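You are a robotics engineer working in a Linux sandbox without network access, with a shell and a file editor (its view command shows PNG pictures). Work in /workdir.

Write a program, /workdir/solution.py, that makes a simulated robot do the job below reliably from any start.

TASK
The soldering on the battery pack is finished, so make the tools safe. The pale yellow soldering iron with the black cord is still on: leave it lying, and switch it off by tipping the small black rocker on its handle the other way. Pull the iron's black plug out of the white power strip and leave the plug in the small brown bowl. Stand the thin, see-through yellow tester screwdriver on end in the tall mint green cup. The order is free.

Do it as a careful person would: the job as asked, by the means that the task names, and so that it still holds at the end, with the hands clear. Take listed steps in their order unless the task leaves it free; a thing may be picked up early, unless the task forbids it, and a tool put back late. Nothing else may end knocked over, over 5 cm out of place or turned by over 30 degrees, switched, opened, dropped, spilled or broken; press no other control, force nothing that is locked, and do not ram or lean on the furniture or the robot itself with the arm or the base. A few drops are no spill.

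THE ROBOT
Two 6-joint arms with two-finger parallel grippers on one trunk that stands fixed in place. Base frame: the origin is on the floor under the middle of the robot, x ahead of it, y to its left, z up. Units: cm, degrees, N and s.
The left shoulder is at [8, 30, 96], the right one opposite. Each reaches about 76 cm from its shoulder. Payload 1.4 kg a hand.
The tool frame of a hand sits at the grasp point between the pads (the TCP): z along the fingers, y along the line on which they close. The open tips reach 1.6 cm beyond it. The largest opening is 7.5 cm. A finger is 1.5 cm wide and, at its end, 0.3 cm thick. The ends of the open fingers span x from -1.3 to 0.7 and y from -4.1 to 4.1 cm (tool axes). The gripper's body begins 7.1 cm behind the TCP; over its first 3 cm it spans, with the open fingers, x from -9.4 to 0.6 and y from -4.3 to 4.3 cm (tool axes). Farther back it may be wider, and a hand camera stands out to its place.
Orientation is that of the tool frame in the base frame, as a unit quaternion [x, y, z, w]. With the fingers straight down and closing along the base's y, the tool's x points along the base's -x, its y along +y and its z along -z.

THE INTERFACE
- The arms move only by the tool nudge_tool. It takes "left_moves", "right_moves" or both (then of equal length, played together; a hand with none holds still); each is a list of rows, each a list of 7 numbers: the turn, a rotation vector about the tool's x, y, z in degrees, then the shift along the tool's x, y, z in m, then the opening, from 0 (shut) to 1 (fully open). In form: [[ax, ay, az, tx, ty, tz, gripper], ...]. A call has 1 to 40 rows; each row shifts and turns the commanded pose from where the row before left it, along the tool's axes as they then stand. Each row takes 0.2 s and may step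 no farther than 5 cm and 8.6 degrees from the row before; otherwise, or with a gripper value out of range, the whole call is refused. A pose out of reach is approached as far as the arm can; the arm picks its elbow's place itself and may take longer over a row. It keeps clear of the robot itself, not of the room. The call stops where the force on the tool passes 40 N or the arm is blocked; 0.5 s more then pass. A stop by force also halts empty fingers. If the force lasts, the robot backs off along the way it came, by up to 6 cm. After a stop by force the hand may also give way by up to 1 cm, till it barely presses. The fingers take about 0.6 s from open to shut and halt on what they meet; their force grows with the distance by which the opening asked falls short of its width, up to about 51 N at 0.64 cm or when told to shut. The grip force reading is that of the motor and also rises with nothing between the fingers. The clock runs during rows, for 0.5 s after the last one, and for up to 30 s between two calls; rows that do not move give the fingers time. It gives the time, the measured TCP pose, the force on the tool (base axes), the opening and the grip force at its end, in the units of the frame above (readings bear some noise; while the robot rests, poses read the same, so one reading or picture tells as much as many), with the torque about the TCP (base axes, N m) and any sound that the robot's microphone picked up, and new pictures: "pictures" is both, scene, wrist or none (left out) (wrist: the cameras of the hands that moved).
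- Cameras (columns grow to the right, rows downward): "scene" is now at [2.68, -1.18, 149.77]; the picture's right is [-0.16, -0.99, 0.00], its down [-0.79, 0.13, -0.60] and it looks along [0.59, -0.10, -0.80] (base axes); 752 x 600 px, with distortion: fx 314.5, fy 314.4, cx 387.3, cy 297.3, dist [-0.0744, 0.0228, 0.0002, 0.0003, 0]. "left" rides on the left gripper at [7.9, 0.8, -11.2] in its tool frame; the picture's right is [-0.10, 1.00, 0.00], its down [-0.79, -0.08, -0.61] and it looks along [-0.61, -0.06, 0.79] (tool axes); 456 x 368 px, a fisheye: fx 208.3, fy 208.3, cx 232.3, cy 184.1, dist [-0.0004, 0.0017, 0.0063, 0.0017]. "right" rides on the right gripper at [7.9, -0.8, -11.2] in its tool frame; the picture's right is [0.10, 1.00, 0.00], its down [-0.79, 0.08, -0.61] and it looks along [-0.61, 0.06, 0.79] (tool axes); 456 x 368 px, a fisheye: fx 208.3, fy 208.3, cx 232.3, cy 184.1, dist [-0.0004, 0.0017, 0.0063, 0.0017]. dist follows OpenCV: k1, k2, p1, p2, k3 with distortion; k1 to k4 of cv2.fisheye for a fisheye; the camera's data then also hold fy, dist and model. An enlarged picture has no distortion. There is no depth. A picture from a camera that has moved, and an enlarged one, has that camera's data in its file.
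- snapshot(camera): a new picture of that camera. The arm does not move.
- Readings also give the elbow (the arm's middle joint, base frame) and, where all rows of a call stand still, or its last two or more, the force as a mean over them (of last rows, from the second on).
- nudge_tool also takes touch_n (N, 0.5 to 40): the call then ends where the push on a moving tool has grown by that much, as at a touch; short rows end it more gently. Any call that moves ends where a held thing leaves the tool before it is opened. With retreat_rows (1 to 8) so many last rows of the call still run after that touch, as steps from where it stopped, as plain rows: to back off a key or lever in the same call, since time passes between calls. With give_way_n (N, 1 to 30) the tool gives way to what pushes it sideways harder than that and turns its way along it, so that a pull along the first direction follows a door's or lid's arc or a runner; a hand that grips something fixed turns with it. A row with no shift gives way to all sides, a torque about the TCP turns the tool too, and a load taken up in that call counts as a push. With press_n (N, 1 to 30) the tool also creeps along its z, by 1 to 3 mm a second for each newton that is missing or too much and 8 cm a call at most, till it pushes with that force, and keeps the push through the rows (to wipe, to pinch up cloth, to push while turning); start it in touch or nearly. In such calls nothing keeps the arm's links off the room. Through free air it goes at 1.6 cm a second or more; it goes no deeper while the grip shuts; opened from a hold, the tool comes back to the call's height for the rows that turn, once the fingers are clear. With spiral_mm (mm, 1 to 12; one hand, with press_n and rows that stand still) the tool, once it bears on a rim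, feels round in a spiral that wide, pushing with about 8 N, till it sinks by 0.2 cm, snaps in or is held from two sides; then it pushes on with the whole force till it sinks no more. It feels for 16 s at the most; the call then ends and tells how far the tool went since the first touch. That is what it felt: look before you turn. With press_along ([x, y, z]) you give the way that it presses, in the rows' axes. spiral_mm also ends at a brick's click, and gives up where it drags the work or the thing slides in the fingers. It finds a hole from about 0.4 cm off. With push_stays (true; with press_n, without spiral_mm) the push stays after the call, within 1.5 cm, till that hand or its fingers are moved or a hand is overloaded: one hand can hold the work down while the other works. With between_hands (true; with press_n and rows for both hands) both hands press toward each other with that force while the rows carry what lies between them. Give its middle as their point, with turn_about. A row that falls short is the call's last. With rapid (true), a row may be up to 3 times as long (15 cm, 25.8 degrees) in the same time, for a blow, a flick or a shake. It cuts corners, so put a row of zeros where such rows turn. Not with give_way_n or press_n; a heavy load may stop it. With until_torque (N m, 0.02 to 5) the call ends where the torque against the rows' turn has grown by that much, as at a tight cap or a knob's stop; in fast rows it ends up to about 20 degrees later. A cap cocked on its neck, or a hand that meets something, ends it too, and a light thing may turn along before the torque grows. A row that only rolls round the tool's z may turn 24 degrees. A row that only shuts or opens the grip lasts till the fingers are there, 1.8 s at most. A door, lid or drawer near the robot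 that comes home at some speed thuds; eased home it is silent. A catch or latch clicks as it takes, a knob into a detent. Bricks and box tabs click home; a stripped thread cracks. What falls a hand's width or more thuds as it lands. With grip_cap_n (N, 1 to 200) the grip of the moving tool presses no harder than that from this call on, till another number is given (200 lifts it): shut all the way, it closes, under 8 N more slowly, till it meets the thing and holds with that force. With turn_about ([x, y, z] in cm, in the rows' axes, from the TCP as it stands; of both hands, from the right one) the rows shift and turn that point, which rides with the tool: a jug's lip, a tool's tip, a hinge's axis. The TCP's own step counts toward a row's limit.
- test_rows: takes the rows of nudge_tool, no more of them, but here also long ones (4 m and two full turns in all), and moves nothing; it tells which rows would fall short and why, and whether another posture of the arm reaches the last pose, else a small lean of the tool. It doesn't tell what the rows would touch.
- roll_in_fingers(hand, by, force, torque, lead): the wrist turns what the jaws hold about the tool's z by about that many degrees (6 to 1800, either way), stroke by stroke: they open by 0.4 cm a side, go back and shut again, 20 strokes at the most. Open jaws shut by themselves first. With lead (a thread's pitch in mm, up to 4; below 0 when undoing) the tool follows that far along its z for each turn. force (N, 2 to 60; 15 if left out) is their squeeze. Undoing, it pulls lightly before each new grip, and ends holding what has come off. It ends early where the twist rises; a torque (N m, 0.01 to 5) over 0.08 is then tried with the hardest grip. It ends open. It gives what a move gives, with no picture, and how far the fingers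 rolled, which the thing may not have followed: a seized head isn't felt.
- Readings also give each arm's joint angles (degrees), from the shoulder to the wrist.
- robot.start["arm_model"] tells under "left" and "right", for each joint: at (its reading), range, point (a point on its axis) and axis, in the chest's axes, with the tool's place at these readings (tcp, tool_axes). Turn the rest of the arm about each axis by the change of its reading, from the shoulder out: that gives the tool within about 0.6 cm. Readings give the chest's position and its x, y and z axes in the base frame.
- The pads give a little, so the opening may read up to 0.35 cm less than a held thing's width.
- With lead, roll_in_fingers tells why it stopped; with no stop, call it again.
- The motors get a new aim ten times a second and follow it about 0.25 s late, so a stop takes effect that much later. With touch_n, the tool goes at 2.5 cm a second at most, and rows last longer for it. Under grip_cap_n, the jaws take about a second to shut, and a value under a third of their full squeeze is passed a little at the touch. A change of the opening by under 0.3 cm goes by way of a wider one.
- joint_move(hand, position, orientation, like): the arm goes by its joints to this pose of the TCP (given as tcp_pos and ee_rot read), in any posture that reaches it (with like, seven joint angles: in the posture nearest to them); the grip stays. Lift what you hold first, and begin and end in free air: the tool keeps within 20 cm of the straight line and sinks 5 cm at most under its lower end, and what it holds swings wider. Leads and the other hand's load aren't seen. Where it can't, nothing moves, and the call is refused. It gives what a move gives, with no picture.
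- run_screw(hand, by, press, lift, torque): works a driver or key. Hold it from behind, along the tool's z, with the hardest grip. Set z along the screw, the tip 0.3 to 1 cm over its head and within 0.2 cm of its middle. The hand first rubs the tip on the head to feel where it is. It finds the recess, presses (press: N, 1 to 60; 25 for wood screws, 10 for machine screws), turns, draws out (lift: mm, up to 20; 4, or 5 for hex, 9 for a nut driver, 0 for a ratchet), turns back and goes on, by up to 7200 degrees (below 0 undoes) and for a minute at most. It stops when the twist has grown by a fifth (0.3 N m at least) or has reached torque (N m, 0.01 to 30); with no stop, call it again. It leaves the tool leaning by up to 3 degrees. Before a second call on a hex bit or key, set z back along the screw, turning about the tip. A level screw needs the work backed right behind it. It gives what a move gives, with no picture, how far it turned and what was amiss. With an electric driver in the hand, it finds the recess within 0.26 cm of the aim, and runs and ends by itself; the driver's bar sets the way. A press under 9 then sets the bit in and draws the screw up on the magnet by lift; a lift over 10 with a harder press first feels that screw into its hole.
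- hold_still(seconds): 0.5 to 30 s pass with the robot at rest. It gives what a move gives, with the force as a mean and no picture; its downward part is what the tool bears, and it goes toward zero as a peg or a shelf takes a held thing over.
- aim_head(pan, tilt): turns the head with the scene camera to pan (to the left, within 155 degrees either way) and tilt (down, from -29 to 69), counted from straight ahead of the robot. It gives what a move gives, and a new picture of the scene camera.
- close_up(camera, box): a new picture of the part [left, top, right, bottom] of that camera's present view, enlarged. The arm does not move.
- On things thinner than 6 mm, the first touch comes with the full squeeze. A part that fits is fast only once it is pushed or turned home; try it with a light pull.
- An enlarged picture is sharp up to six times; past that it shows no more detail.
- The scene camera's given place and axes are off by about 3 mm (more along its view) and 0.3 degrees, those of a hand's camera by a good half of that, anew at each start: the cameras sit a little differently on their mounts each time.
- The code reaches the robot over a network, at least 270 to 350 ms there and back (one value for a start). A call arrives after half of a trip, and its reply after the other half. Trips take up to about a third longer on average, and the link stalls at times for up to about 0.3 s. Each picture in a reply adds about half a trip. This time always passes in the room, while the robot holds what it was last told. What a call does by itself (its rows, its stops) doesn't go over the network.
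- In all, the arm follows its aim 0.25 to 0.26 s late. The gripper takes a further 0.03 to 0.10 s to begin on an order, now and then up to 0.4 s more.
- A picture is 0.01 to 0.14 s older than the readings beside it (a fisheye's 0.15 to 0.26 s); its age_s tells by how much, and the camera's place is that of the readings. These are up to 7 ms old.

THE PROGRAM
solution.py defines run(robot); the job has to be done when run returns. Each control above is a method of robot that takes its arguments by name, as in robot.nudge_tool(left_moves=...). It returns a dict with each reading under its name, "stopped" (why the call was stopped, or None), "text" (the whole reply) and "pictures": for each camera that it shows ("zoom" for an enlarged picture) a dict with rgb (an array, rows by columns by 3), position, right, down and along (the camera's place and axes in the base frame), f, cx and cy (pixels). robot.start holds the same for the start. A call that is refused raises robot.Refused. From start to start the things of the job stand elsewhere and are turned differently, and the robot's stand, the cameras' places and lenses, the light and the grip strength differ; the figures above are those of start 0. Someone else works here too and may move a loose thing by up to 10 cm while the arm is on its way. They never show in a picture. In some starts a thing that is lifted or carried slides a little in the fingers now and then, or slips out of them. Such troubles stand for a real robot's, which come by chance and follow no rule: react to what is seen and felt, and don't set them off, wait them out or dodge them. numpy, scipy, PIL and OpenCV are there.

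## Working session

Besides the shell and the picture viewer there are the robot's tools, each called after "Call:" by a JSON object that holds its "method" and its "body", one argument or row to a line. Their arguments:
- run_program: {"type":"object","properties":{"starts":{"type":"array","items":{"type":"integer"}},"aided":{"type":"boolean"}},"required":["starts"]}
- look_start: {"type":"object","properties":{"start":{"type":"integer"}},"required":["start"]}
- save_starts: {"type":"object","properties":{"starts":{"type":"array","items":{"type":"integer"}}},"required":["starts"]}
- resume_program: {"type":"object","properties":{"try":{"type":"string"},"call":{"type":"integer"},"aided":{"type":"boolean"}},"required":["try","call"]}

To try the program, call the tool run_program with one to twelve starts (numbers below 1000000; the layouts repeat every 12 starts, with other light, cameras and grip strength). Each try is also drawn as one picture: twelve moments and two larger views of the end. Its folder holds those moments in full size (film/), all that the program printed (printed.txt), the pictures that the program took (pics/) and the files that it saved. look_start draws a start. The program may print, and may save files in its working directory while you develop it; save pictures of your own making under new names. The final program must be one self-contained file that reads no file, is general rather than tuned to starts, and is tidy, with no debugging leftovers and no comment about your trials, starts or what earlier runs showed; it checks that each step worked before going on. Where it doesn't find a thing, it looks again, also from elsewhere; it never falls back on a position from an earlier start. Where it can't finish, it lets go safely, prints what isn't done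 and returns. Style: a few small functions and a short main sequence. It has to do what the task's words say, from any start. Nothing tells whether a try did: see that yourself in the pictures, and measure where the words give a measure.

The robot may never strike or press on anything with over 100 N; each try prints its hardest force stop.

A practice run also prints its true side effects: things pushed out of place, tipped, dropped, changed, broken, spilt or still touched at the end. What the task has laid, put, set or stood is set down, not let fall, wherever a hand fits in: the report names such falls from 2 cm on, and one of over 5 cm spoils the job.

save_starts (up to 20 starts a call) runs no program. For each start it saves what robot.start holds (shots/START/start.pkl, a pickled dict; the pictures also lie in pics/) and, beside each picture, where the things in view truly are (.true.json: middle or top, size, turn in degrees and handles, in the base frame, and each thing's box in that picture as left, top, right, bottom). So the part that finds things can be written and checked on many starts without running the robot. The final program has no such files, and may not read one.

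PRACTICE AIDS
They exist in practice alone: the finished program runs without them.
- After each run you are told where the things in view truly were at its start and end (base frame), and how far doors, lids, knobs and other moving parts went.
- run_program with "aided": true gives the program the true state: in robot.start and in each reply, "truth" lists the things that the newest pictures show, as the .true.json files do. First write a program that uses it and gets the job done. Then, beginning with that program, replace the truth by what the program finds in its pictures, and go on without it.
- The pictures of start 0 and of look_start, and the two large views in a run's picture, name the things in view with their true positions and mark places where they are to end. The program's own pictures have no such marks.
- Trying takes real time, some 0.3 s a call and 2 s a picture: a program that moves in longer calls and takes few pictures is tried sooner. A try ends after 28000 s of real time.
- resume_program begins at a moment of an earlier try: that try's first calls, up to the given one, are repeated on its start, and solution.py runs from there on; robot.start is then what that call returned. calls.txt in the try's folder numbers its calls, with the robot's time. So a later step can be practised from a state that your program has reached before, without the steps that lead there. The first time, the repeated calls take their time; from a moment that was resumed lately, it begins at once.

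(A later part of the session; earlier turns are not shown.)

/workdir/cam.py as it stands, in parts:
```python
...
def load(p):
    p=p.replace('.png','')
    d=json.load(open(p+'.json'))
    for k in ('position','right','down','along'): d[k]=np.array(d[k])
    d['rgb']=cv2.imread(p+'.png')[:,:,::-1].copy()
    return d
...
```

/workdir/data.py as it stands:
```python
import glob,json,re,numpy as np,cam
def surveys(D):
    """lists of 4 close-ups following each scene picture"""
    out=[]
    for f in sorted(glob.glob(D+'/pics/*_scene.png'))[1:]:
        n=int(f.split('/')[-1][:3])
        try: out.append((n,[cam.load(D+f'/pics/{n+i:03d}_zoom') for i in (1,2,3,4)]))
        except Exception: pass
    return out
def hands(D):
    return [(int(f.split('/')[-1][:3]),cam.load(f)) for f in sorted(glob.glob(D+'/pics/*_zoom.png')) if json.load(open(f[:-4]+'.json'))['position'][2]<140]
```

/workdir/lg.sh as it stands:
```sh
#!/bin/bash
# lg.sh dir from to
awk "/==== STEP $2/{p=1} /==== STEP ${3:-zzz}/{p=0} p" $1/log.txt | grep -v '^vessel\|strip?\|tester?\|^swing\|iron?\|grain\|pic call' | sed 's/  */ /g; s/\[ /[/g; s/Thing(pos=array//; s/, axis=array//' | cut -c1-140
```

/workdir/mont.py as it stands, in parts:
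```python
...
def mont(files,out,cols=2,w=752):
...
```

View /workdir/pics/a.png

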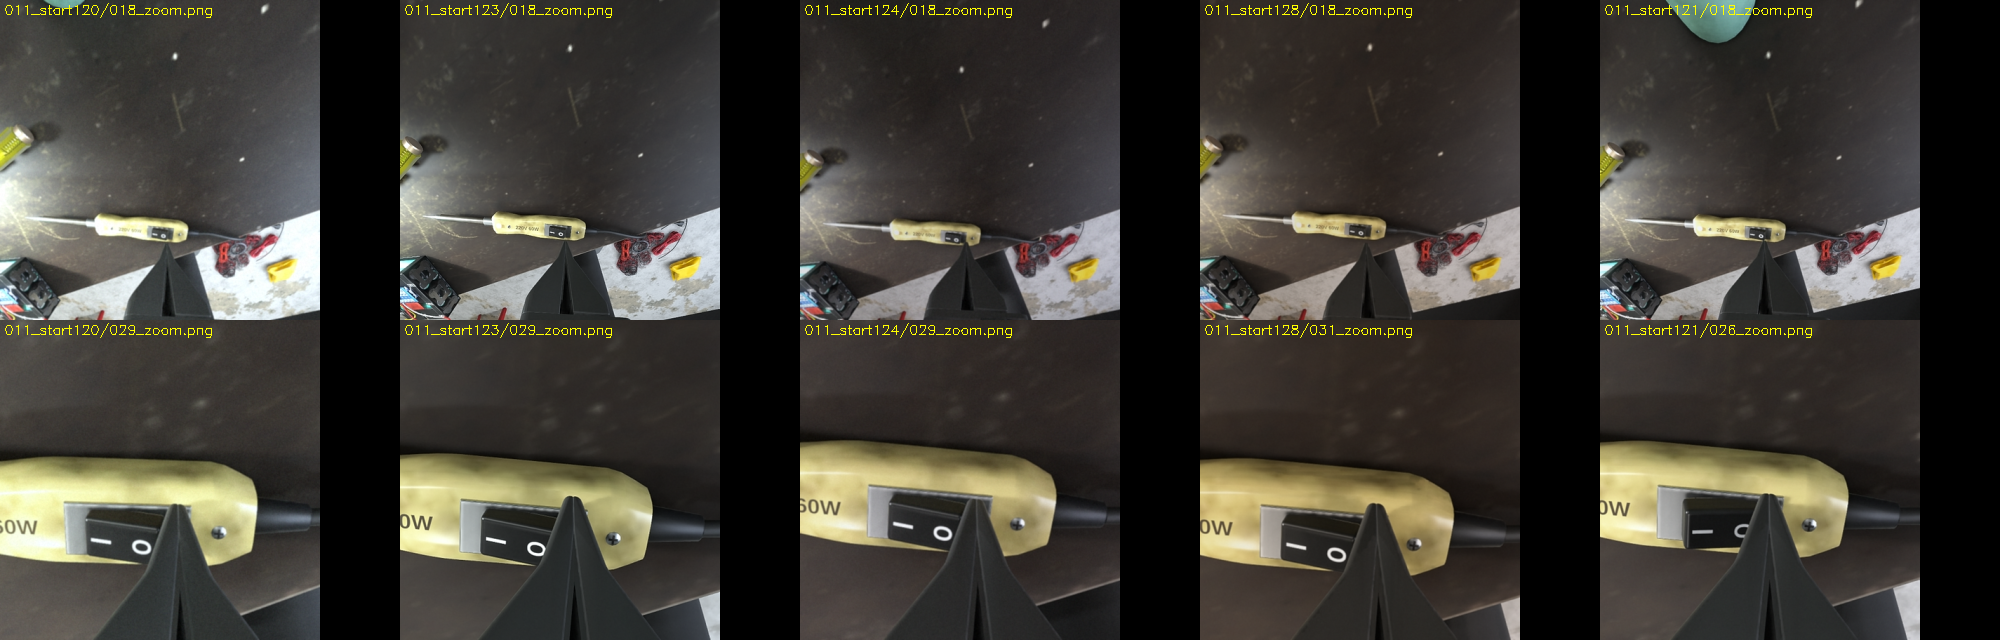

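View /workdir/pics/b.png

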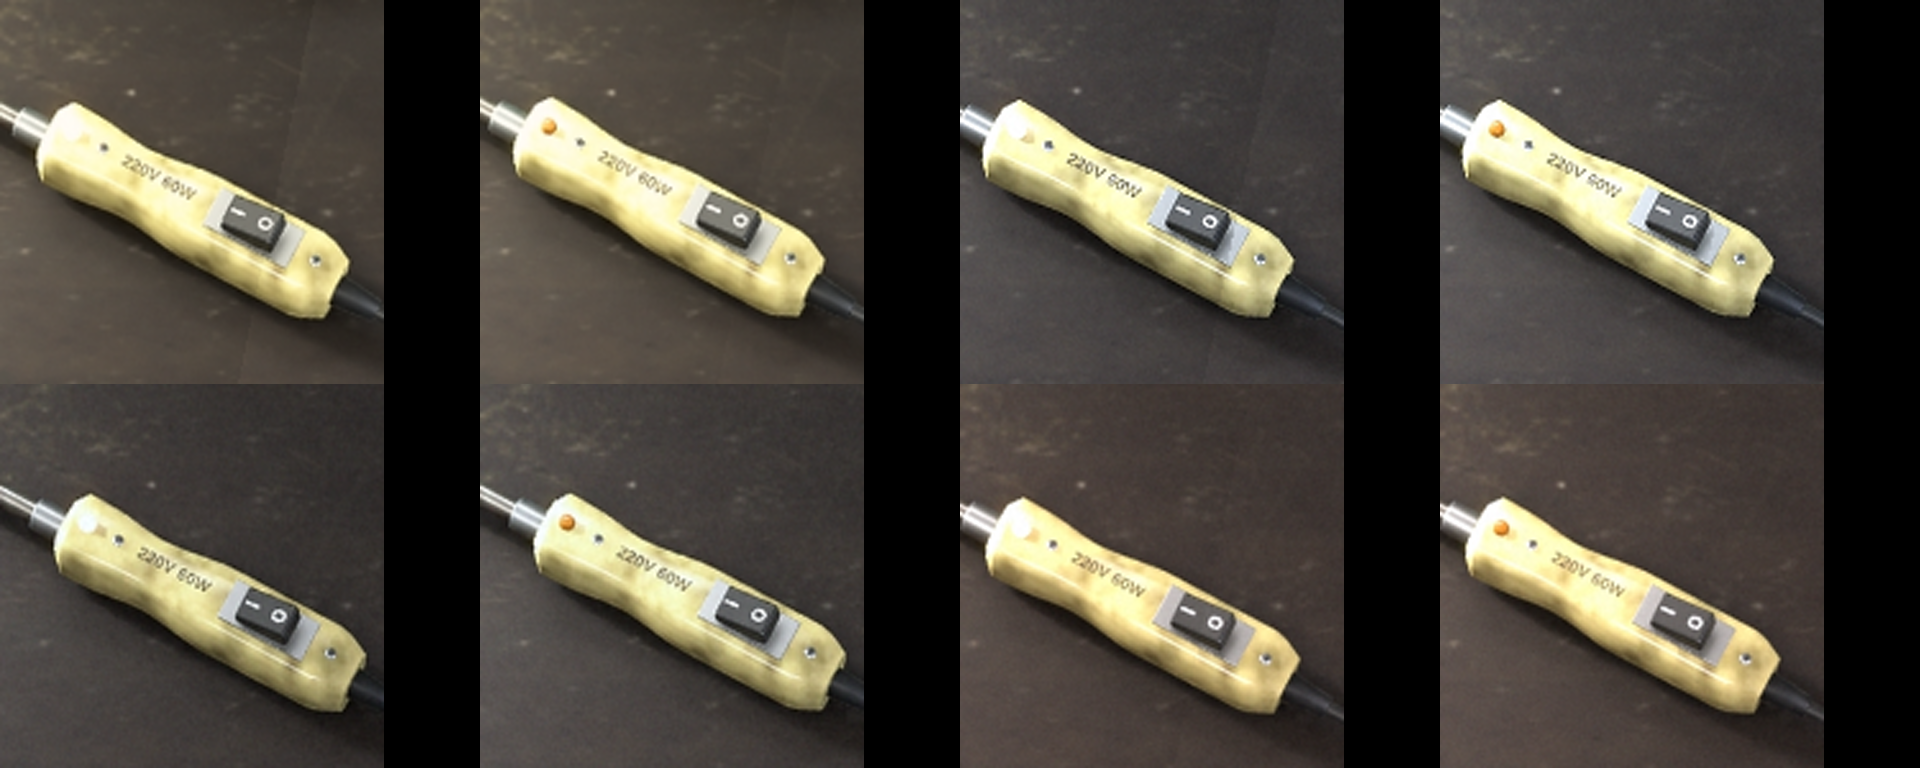

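```bash
cd /workdir; for s in 120 123 130; do echo "## $s"; ./lg.sh runs/011_start$s "unplug 0" "unplug 2" | grep -v 'TRUE [ct]\|TRUE iron\|^look\|^best' | awk '/w [0-3]\./{p=1} p' | head -32; done
```

```text
## 120
 mv 100.7 r 5 [69.54 -40.38 79.98] F [-4.6 0.2 1.4] w 2.19 
 TRUE plug (69.5, -40.5, 79.6, -93.0, 1) [76.7, 82.4]
 mv 106.1 r 20 [69.02 -40.25 86.65] F [-3.5 1.3 -2.9] w 0.11 heard: pop
SETBACK it slipped out of the fingers
 mv 107.3 r 2 [68.99 -40.25 88.07] F [-7.3 1.7 -0.9] w 0.11 
 mv 111.7 r 17 [36.93 -35.86 101.58] F [1.4 -0.9 0. ] w 0.11 
 mv 116.0 r 17 [16.81 -58.68 101.63] F [0.2 -0.8 -0.3] w 0.11 
 TRUE plug (16.2, -57.2, 99.3, -159.0, 17) [96.4, 102.3]
==== STEP unplug 1
FOUND bowl [61.23 -20.03 75. ]
in bowl 0.0
FOUND plug None
FOUND plug None
 TRUE plug (16.0, -57.2, 99.3, -156.0, 18) [96.4, 102.3]
FOUND plug ([31.15, -7.28, 79.7 ])([0.61, 0.79, 0. ]))
 mv 142.3 r 5 [16.8 -58.61 101.67] F [-0.4 2.5 -1.5] w 5.02 heard: thud
 mv 149.4 r 31 [27.95 -2.15 102.7 ] F [-0.7 -1.8 -1.6] w 5.02 
 mv 151.9 r 8 [31.09 -6.92 88.36] F [-0.2 -1.3 0.9] w 5.02 
 TRUE plug (18.7, -60.3, 1.1, 10.0, 100) [-0.5, 2.8]
 mv 155.8 r 6 [31.23 -7.39 85.14] F [-0.5 -0.6 1.3] w 5.02 
 mv 159.0 r 4 [31.02 -7.25 82.61] F [1.6 -0.3 2.7] w 5.02 
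 mv 160.6 r 3 [31.13 -7.19 81.02] F [-0.1 -0.5 2.1] w 5.02 
 mv 162.1 r 3 [31. -7.22 80.03] F [-0.7 -0.8 2. ] w 5.02 
 mv 164.4 r 5 [30.95 -7.18 80.03] F [0.2 -0.7 1.3] w 0.0 
SETBACK the fingers missed the plug
 mv 167.9 r 10 [30.91 -7.4 87.46] F [2.9 4.3 -1.6] w 0.0 
 mv 170.4 r 8 [28.37 -3.11 102.56] F [-0.3 0. -3.1] w 0.0 
 mv 177.6 r 31 [17.22 -59.83 102.01] F [1.9 -2.7 1.4] w 0.0 
## 123
 mv 96.8 r 5 [69.44 -38.87 79.96] F [4.8 -0.9 2.9] w 1.98 
 mv 102.0 r 20 [69.02 -39.18 86.13] F [-2.9 0.9 -1.4] w 0.0 heard: pop
SETBACK it slipped out of the fingers
 mv 103.0 r 2 [68.99 -39.09 86.04] F [-1.2 0.8 -0.3] w 0.0 stopped in row 1 (right hand): the held thing left the tool; the commanded pose i
 mv 107.3 r 17 [36.11 -34.8 101.94] F [1.7 -0.3 0.4] w 0.0 
 mv 111.8 r 18 [15.95 -57.6 101.88] F [0.3 2.5 -2.5] w 0.0 
 TRUE plug (69.6, -40.4, 81.0, -100.0, 17) [78.1, 83.9]
==== STEP unplug 1
FOUND bowl [68.94 -29.2 75. ]
in bowl 0.0
FOUND plug ([71.21, -40.65, 79.7 ])([0., 1., 0.]))
 mv 121.7 r 5 [15.95 -57.64 101.92] F [0.3 2.8 -1.4] w 4.95 
 mv 126.0 r 17 [36.53 -31.05 101.91] F [0.9 -1.4 -1.4] w 4.95 
 mv 130.5 r 18 [70.79 -40.52 88.46] F [-11.8 0.7 -0.5] w 4.95 
 mv 133.0 r 5 [71.24 -40.59 85.57] F [0.3 -0.5 1.7] w 4.95 
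 mv 134.2 r 2 [71.01 -40.57 84.98] F [1.7 -0.7 1.2] w 4.95 
 mv 136.6 r 4 [70.88 -40.46 82.14] F [-7.3 0.5 1.6] w 4.95 
 mv 138.0 r 3 [71. -40.56 81.42] F [2.4 0.2 2.6] w 4.95 
 mv 139.4 r 3 [71.28 -40.45 80.35] F [-2.6 0.2 1.9] w 4.97 
 mv 140.8 r 2 [71.22 -40.36 80.15] F [-8.2 0.3 2.6] w 4.97 
 mv 142.0 r 2 [71.08 -40.46 79.91] F [0.9 -0.1 2.2] w 4.97 
 mv 144.1 r 5 [71.03 -40.42 79.86] F [-3.2 0.9 1.9] w 2.15 
 TRUE plug (70.0, -41.7, 80.6, -122.0, 39) [77.9, 83.3]
 mv 149.3 r 20 [69.66 -40.3 85.22] F [-0.4 0. -2.1] w 2.15 
 mv 153.9 r 18 [68.55 -29.72 87.07] F [-5.9 -0.5 0.3] w 2.15 
 TRUE plug (67.4, -31.9, 87.9, -83.0, 31) [84.8, 91.1]
RECHECK [68.99 -29.26 75. ]
 mv 158.1 r 8 [68.78 -29.24 81.97] F [5.9 1. 0.5] w 2.15 
 mv 159.7 r 4 [68.57 -29.25 80.08] F [-0.2 0.6 1.9] w 2.15 
 mv 161.1 r 3 [68.58 -29.31 78.34] F [-0.2 -0.7 1.7] w 2.15 
 TRUE plug (67.1, -30.3, 78.5, -83.0, 28) [75.4, 81.7]
 mv 163.6 r 5 [68.58 -29.38 78.11] F [-0.4 -0.1 0.5] w 3.54 
## 130
 mv 92.5 r 5 [68.96 -40.04 79.79] F [-5.1 0.6 2.5] w 2.19 
 mv 97.9 r 20 [68.15 -39.82 84.05] F [-2.4 0.1 -5.1] w 0.3 heard: pop
 mv 105.7 r 34 [64.5 -31.88 86.18] F [-9.6 -0.3 -0.4] w 0.26 
 TRUE plug (67.0, -34.8, 83.6, -5.0, 42) [80.6, 86.7]
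RECHECK [64.27 -31.12 75. ]
 mv 109.6 r 7 [64.89 -31.91 81.8 ] F [-2.8 -0.7 1.4] w 0.26 
 mv 111.4 r 5 [65.34 -31.92 80.5 ] F [0.2 -0.5 4.1] w 0.25 
 mv 113.2 r 5 [66.03 -31.36 79.85] F [-5.6 0.2 8.9] w 0.25 
 mv 114.9 r 4 [66.04 -31.35 79.54] F [-12. 1.9 11.9] w 0.24 
 mv 116.5 r 4 [65.93 -31.03 79.12] F [-2.4 1.1 12.9] w 0.23 
 mv 118.1 r 4 [65.28 -31.03 78.6 ] F [-5.6 3.4 15.4] w 0.23 
 mv 119.6 r 3 [64.62 -31.32 76.64] F [0.8 4.8 13.5] w 0.2 
 TRUE plug (67.7, -33.8, 77.4, 40.0, 108) [75.7, 79.0]
 TRUE bowl (66.3, -32.2, 76.3, -160.0, 0) [75.0, 77.7]
 mv 122.1 r 5 [65.14 -31.35 76.93] F [2.4 3.3 13.4] w 1.55 
 TRUE plug (67.9, -34.1, 78.0, 38.0, 95) [76.8, 79.2]
 mv 128.0 r 23 [64.73 -31.54 87.1 ] F [-0.3 0.3 -2. ] w 1.6 
 mv 131.7 r 14 [40.73 -34.55 103.79] F [3.9 -0.8 0.9] w 1.6 
 mv 140.2 r 38 [15.87 -58.9 102.98] F [-0.3 4.1 -2.1] w 1.6 
 TRUE plug (65.9, -34.3, 78.1, -12.0, 95) [76.6, 79.7]
 TRUE bowl (63.4, -32.7, 76.4, -150.0, 0) [75.0, 77.7]
==== STEP unplug 1
FOUND bowl [62.93 -32.28 75. ]
in bowl 0.0
FOUND plug None
FOUND plug None
FOUND plug None
SETBACK the plug is not to be seen
```

```bash
cd /workdir; grep -h "held thing" runs/011_*/log.txt | cut -c60-400; for s in 120 121 122 123 124 125 126 127 128 129 130 131; do grep -B3 'heard: pop' runs/011_start$s/log.txt | grep -v 'pic call' | sed 's/  */ /g' | cut -c1-100 | tr '\n' '|'; echo; done; python3 - <<'E'
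import data,mont,glob,json
fs=[]
for s in (120,123,130,121,126):
    D=f'runs/011_start{s}'
    h=[f for f in sorted(glob.glob(D+'/pics/*_zoom.png')) if json.load(open(f[:-4]+'.json'))['position'][2]<140]
    k=[i for i,f in enumerate(h) if abs(json.load(open(f[:-4]+'.json'))['f']-json.load(open(h[0][:-4]+'.json'))['f']*260/140)<60][0]
    fs.append(h[k:k+3])
mont.mont([f[i] for i in range(3) for f in fs],'pics/a.png',5,400)
E
```

```text
0.0 stopped in row 1 (right hand): the held thing left the tool; the commanded pose is now the measured one stopped in row 1 (right hand): the held thing left the tool; the commanded pose is now the measured one
0 stopped in row 19 (right hand): the held thing left the tool; the commanded pose is now the measured one heard: thud, thud stopped in row 19 (right hand): the held thing left the tool; the commanded pose is now the measured one
 mv 100.7 r 5 [ 69.54 -40.38 79.98] F [-4.6 0.2 1.4] w 2.19 | TRUE plug (69.5, -40.5, 79.6, -93.0, 1) [76.7, 82.4]| mv 106.1 r 20 [ 69.02 -40.25 86.65] F [-3.5 1.3 -2.9] w 0.11 heard: pop|
 mv 91.5 r 2 [ 64.92 -40.13 80. ] F [-10.1 2. 2.5] w 4.96 | mv 93.7 r 5 [ 64.92 -39.94 80. ] F [-7.6 1.6 1.3] w 2.18 | mv 99.1 r 20 [ 64.53 -39.88 87.22] F [-8.9 2.7 -2.9] w 2.18 heard: pop|
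 mv 90.5 r 3 [ 69.8 -40.72 79.97] F [-0.7 0. 2. ] w 4.96 | mv 92.5 r 5 [ 69.78 -40.54 79.94] F [-8.8 2. 1.1] w 2.2 | mv 97.8 r 20 [ 69.21 -40.46 86.83] F [-8.2 2.8 -2.8] w 2.2 heard: pop|
 mv 94.7 r 2 [ 69.44 -39.73 80.12] F [-0.6 0.1 2.1] w 4.98 | mv 96.8 r 5 [ 69.44 -38.87 79.96] F [ 4.8 -0.9 2.9] w 1.98 | mv 102.0 r 20 [ 69.02 -39.18 86.13] F [-2.9 0.9 -1.4] w 0.0 heard: pop|
 mv 102.3 r 5 [ 69.21 -36.25 80.03] F [ 1.4 -0.3 2.7] w 2.2 | TRUE plug (69.5, -35.6, 79.6, -92.0, 3) [76.7, 82.5]| mv 107.8 r 20 [ 68.58 -36.22 87.11] F [ 7.5 -0.3 -0.6] w 2.2 heard: pop|
 mv 91.0 r 3 [ 69.98 -41.17 80. ] F [2.1 1.2 2.6] w 4.99 | mv 93.2 r 5 [ 70.1 -40.85 80. ] F [-4. 0.7 2.1] w 2.2 | mv 98.6 r 20 [ 69.64 -40.75 86.85] F [ 0.3 -0.9 -1.3] w 2.2 heard: pop|
 mv 100.3 r 5 [ 74.8 -45.97 80.34] F [ 6.6 -2. 1.9] w 2.55 | TRUE plug (74.7, -45.4, 79.6, -90.0, 5) [76.7, 82.5]| mv 105.5 r 20 [ 72.93 -45.01 84.08] F [-1.9 -0.4 -2.7] w 2.55 heard: pop|
 mv 97.3 r 3 [ 74.29 -45.53 79.71] F [ 6. -1.5 -0.1] w 4.97 | mv 99.3 r 5 [ 74.25 -45.51 79.67] F [-4.1 1. 1.9] w 2.59 | mv 104.8 r 20 [ 73.82 -45.34 85.84] F [-2.5 0. -1.8] w 2.59 heard: pop|
 mv 94.4 r 3 [ 63.92 -40.19 79.81] F [ 1.6 -0.2 3.5] w 4.98 | mv 96.5 r 5 [ 63.94 -40.25 79.82] F [-0.2 -0.1 1.8] w 2.21 | mv 101.9 r 20 [ 63.39 -40.12 86.98] F [-2.7 0.1 -2.9] w 2.21 heard: pop|
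 mv 84.4 r 2 [ 74.43 -41.09 79.81] F [-9.3 1.6 2. ] w 4.99 | mv 86.4 r 5 [ 74.5 -41.16 79.94] F [-6.3 1.4 1.3] w 2.48 | mv 91.9 r 20 [ 74.02 -40.9 87.32] F [-6.4 0.3 -1. ] w 2.48 heard: pop|
 mv 90.5 r 3 [ 68.94 -40.15 79.84] F [-3.3 1.9 1.4] w 5.05 | mv 92.5 r 5 [ 68.96 -40.04 79.79] F [-5.1 0.6 2.5] w 2.19 | mv 97.9 r 20 [ 68.15 -39.82 84.05] F [-2.4 0.1 -5.1] w 0.3 heard: pop|
 mv 94.1 r 3 [ 69.66 -35.88 79.96] F [-1.2 -0.1 2.3] w 5.0 | mv 96.2 r 5 [ 69.67 -35.9 79.87] F [0.6 0. 2.3] w 2.2 | mv 101.6 r 20 [ 69.13 -35.75 86.74] F [ 5.3 -1.2 -2.1] w 2.2 heard: pop|
```

View /workdir/pics/a.png

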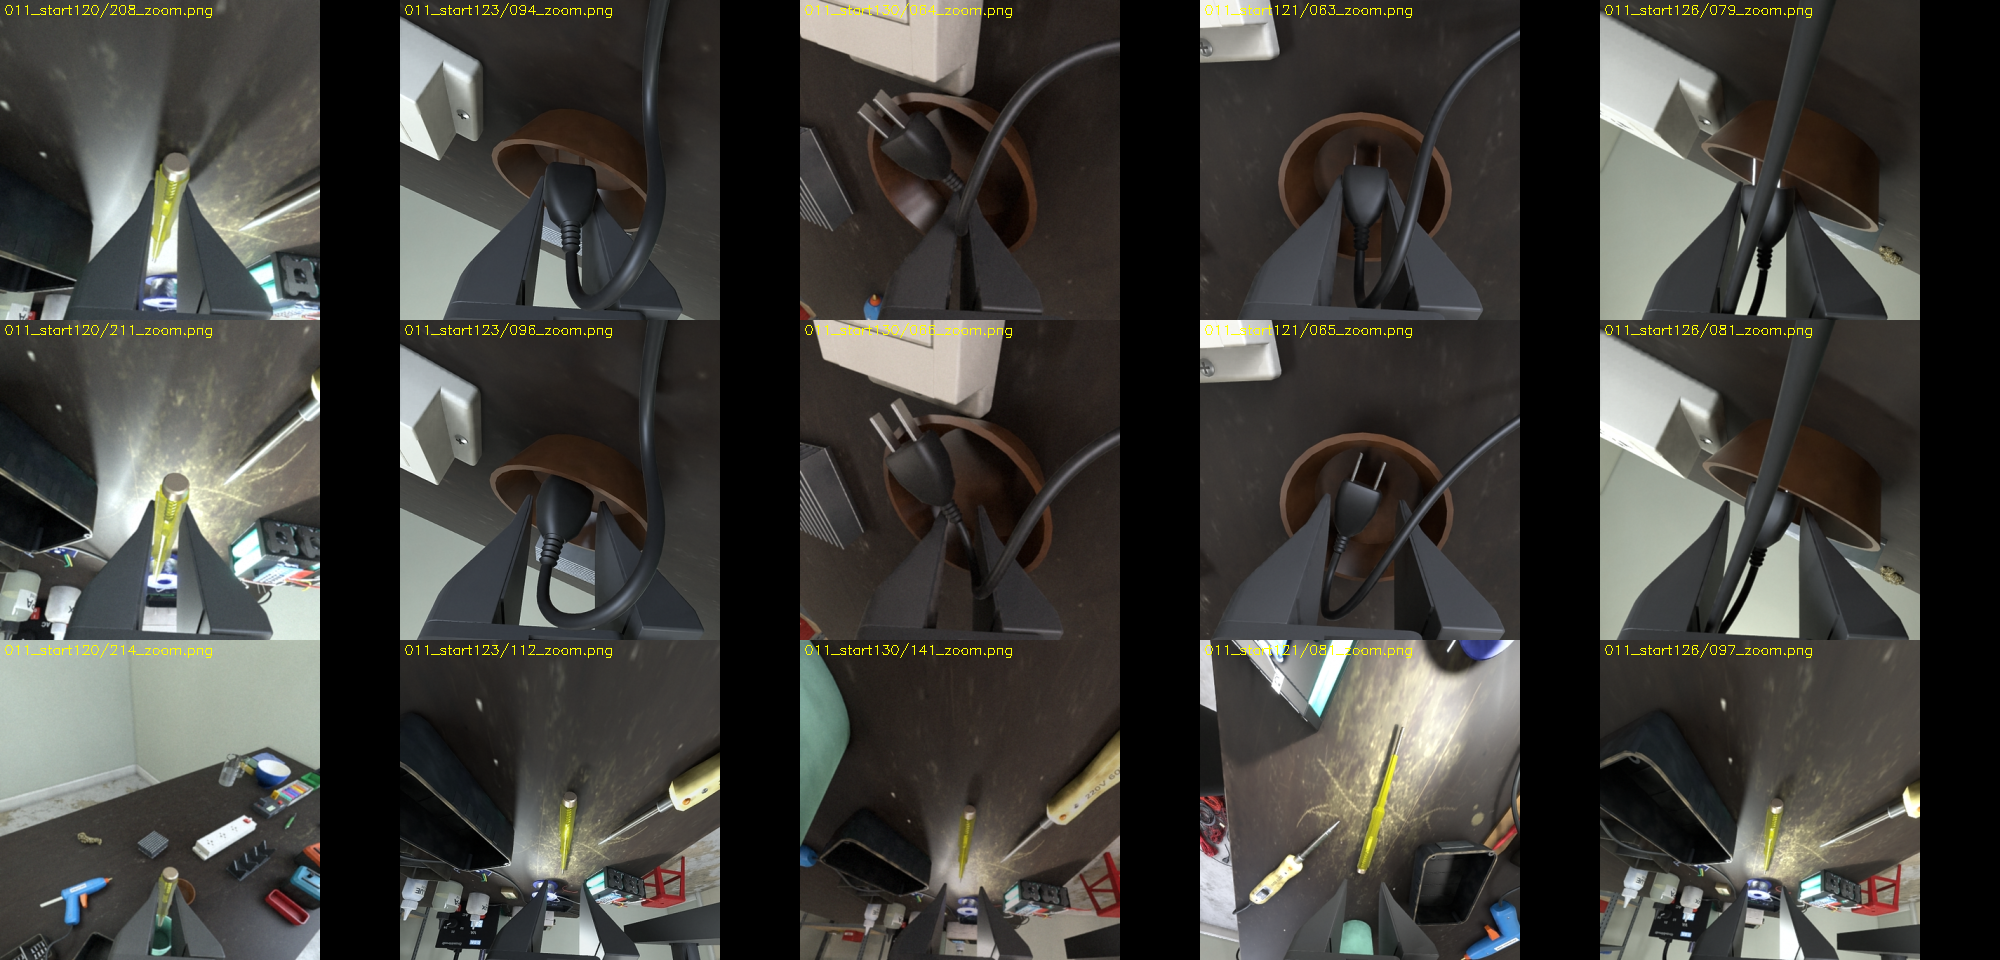

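```bash
cd /workdir; ls; wc -l main.py; cat build.sh; cat dbg.py; cat lg.sh; cat w.py; cat data.py
```

```text
__pycache__
build.sh
cam.py
data.py
dbg.py
kin.py
lg.sh
lib0.py
lib1.py
log.txt
main.py
main_v1.py
mont.py
pics
reg.py
runs
shots
solution.py
start0
study.py
t.py
w.py
724 main.py
#!/bin/bash
# dev build: debug helpers appended; "final": debug lines stripped
cd /workdir
if [ "$1" = final ]; then grep -v '#DBG' main.py > solution.py; else cat main.py dbg.py > solution.py; fi
python3 -m py_compile solution.py
_LOG = open("log.txt", "w")
_N = [0]
np.set_printoptions(precision=2, suppress=True, linewidth=250, legacy="1.25")
def dbg(*a):
    print(*[round(float(v), 2) if isinstance(v, (float, np.floating)) else v for v in a], file=_LOG, flush=True)
def dbgimg(name, im):
    _N[0] += 1
    cv2.imwrite(f"{name}_{_N[0]}.jpg", np.clip(im[..., ::-1] * 255, 0, 255).astype(np.uint8))
def dbgmove(arm, n):
    r = arm.reply
    extra = [l for l in r["text"].split("\n") if not l.startswith(("left_", "right_", "chest", "head", "clock", "right joints", "left joints"))]
    dbg("  mv", r["clock"], arm.side[0], n, arm.pos, "F", np.array(r[arm.side + "_force"]), "w", arm.width, r["stopped"] or "", *extra)
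def dbgpic(arm, box):
    arm.robot.close_up(camera=arm.side, box=box)
def dbgscene(arm, p):
    arm.bench.look_at(p)
import warnings; warnings.filterwarnings("ignore", message="Gimbal")
class dbgwrap:
    NAMES = {"iron plug": "plug", "brown scrap bowl": "bowl", "neon mains tester": "tester", "mint pen cup": "cup", "soldering iron": "iron"}
    def __init__(s, robot):
        s.r, s.start, s.Refused, s.n, s.last = robot, robot.start, robot.Refused, 0, {}
        s.note(robot.start)
    def note(s, reply):
        for t in reply.get("truth") or []:
            if t["name"] in s.NAMES:
                v = (*t["centre"], t.get("yaw", 0), t.get("tilt", 0))
                o = s.last.get(t["name"])
                if o is None or np.abs((np.array(v) - o) / [1, 1, 1, 10, 10]).max() > 0.25:
                    s.last[t["name"]] = v
                    dbg("    TRUE", s.NAMES[t["name"]], v, t.get("foot_top_z"))
    def __getattr__(s, name):
        def call(**k):
            s.n += 1
            reply = getattr(s.r, name)(**k)
            if name != "nudge_tool":
                s.note(reply)
            if name == "close_up" and k["camera"] != "scene":
                dbg("  pic call", s.n)
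            return reply
        return call
#!/bin/bash
# lg.sh dir from to
awk "/==== STEP $2/{p=1} /==== STEP ${3:-zzz}/{p=0} p" $1/log.txt | grep -v '^vessel\|strip?\|tester?\|^swing\|iron?\|grain\|pic call' | sed 's/  */ /g; s/\[ /[/g; s/Thing(pos=array//; s/, axis=array//' | cut -c1-140
import sys,glob,json,mont
# montage of hand pictures of a run
D=sys.argv[1]; fs=sorted(glob.glob(D+'/pics/*_zoom.png'))
out=[f for f in fs if json.load(open(f[:-4]+'.json'))['position'][2]<140]
a,b=(int(sys.argv[2]),int(sys.argv[3])) if len(sys.argv)>3 else (0,99)
print(len(out)); mont.mont(out[a:b],'pics/a.png',5,380)
import glob,json,re,numpy as np,cam
def surveys(D):
    """lists of 4 close-ups following each scene picture"""
    out=[]
    for f in sorted(glob.glob(D+'/pics/*_scene.png'))[1:]:
        n=int(f.split('/')[-1][:3])
        try: out.append((n,[cam.load(D+f'/pics/{n+i:03d}_zoom') for i in (1,2,3,4)]))
        except Exception: pass
    return out
def hands(D):
    return [(int(f.split('/')[-1][:3]),cam.load(f)) for f in sorted(glob.glob(D+'/pics/*_zoom.png')) if json.load(open(f[:-4]+'.json'))['position'][2]<140]
```

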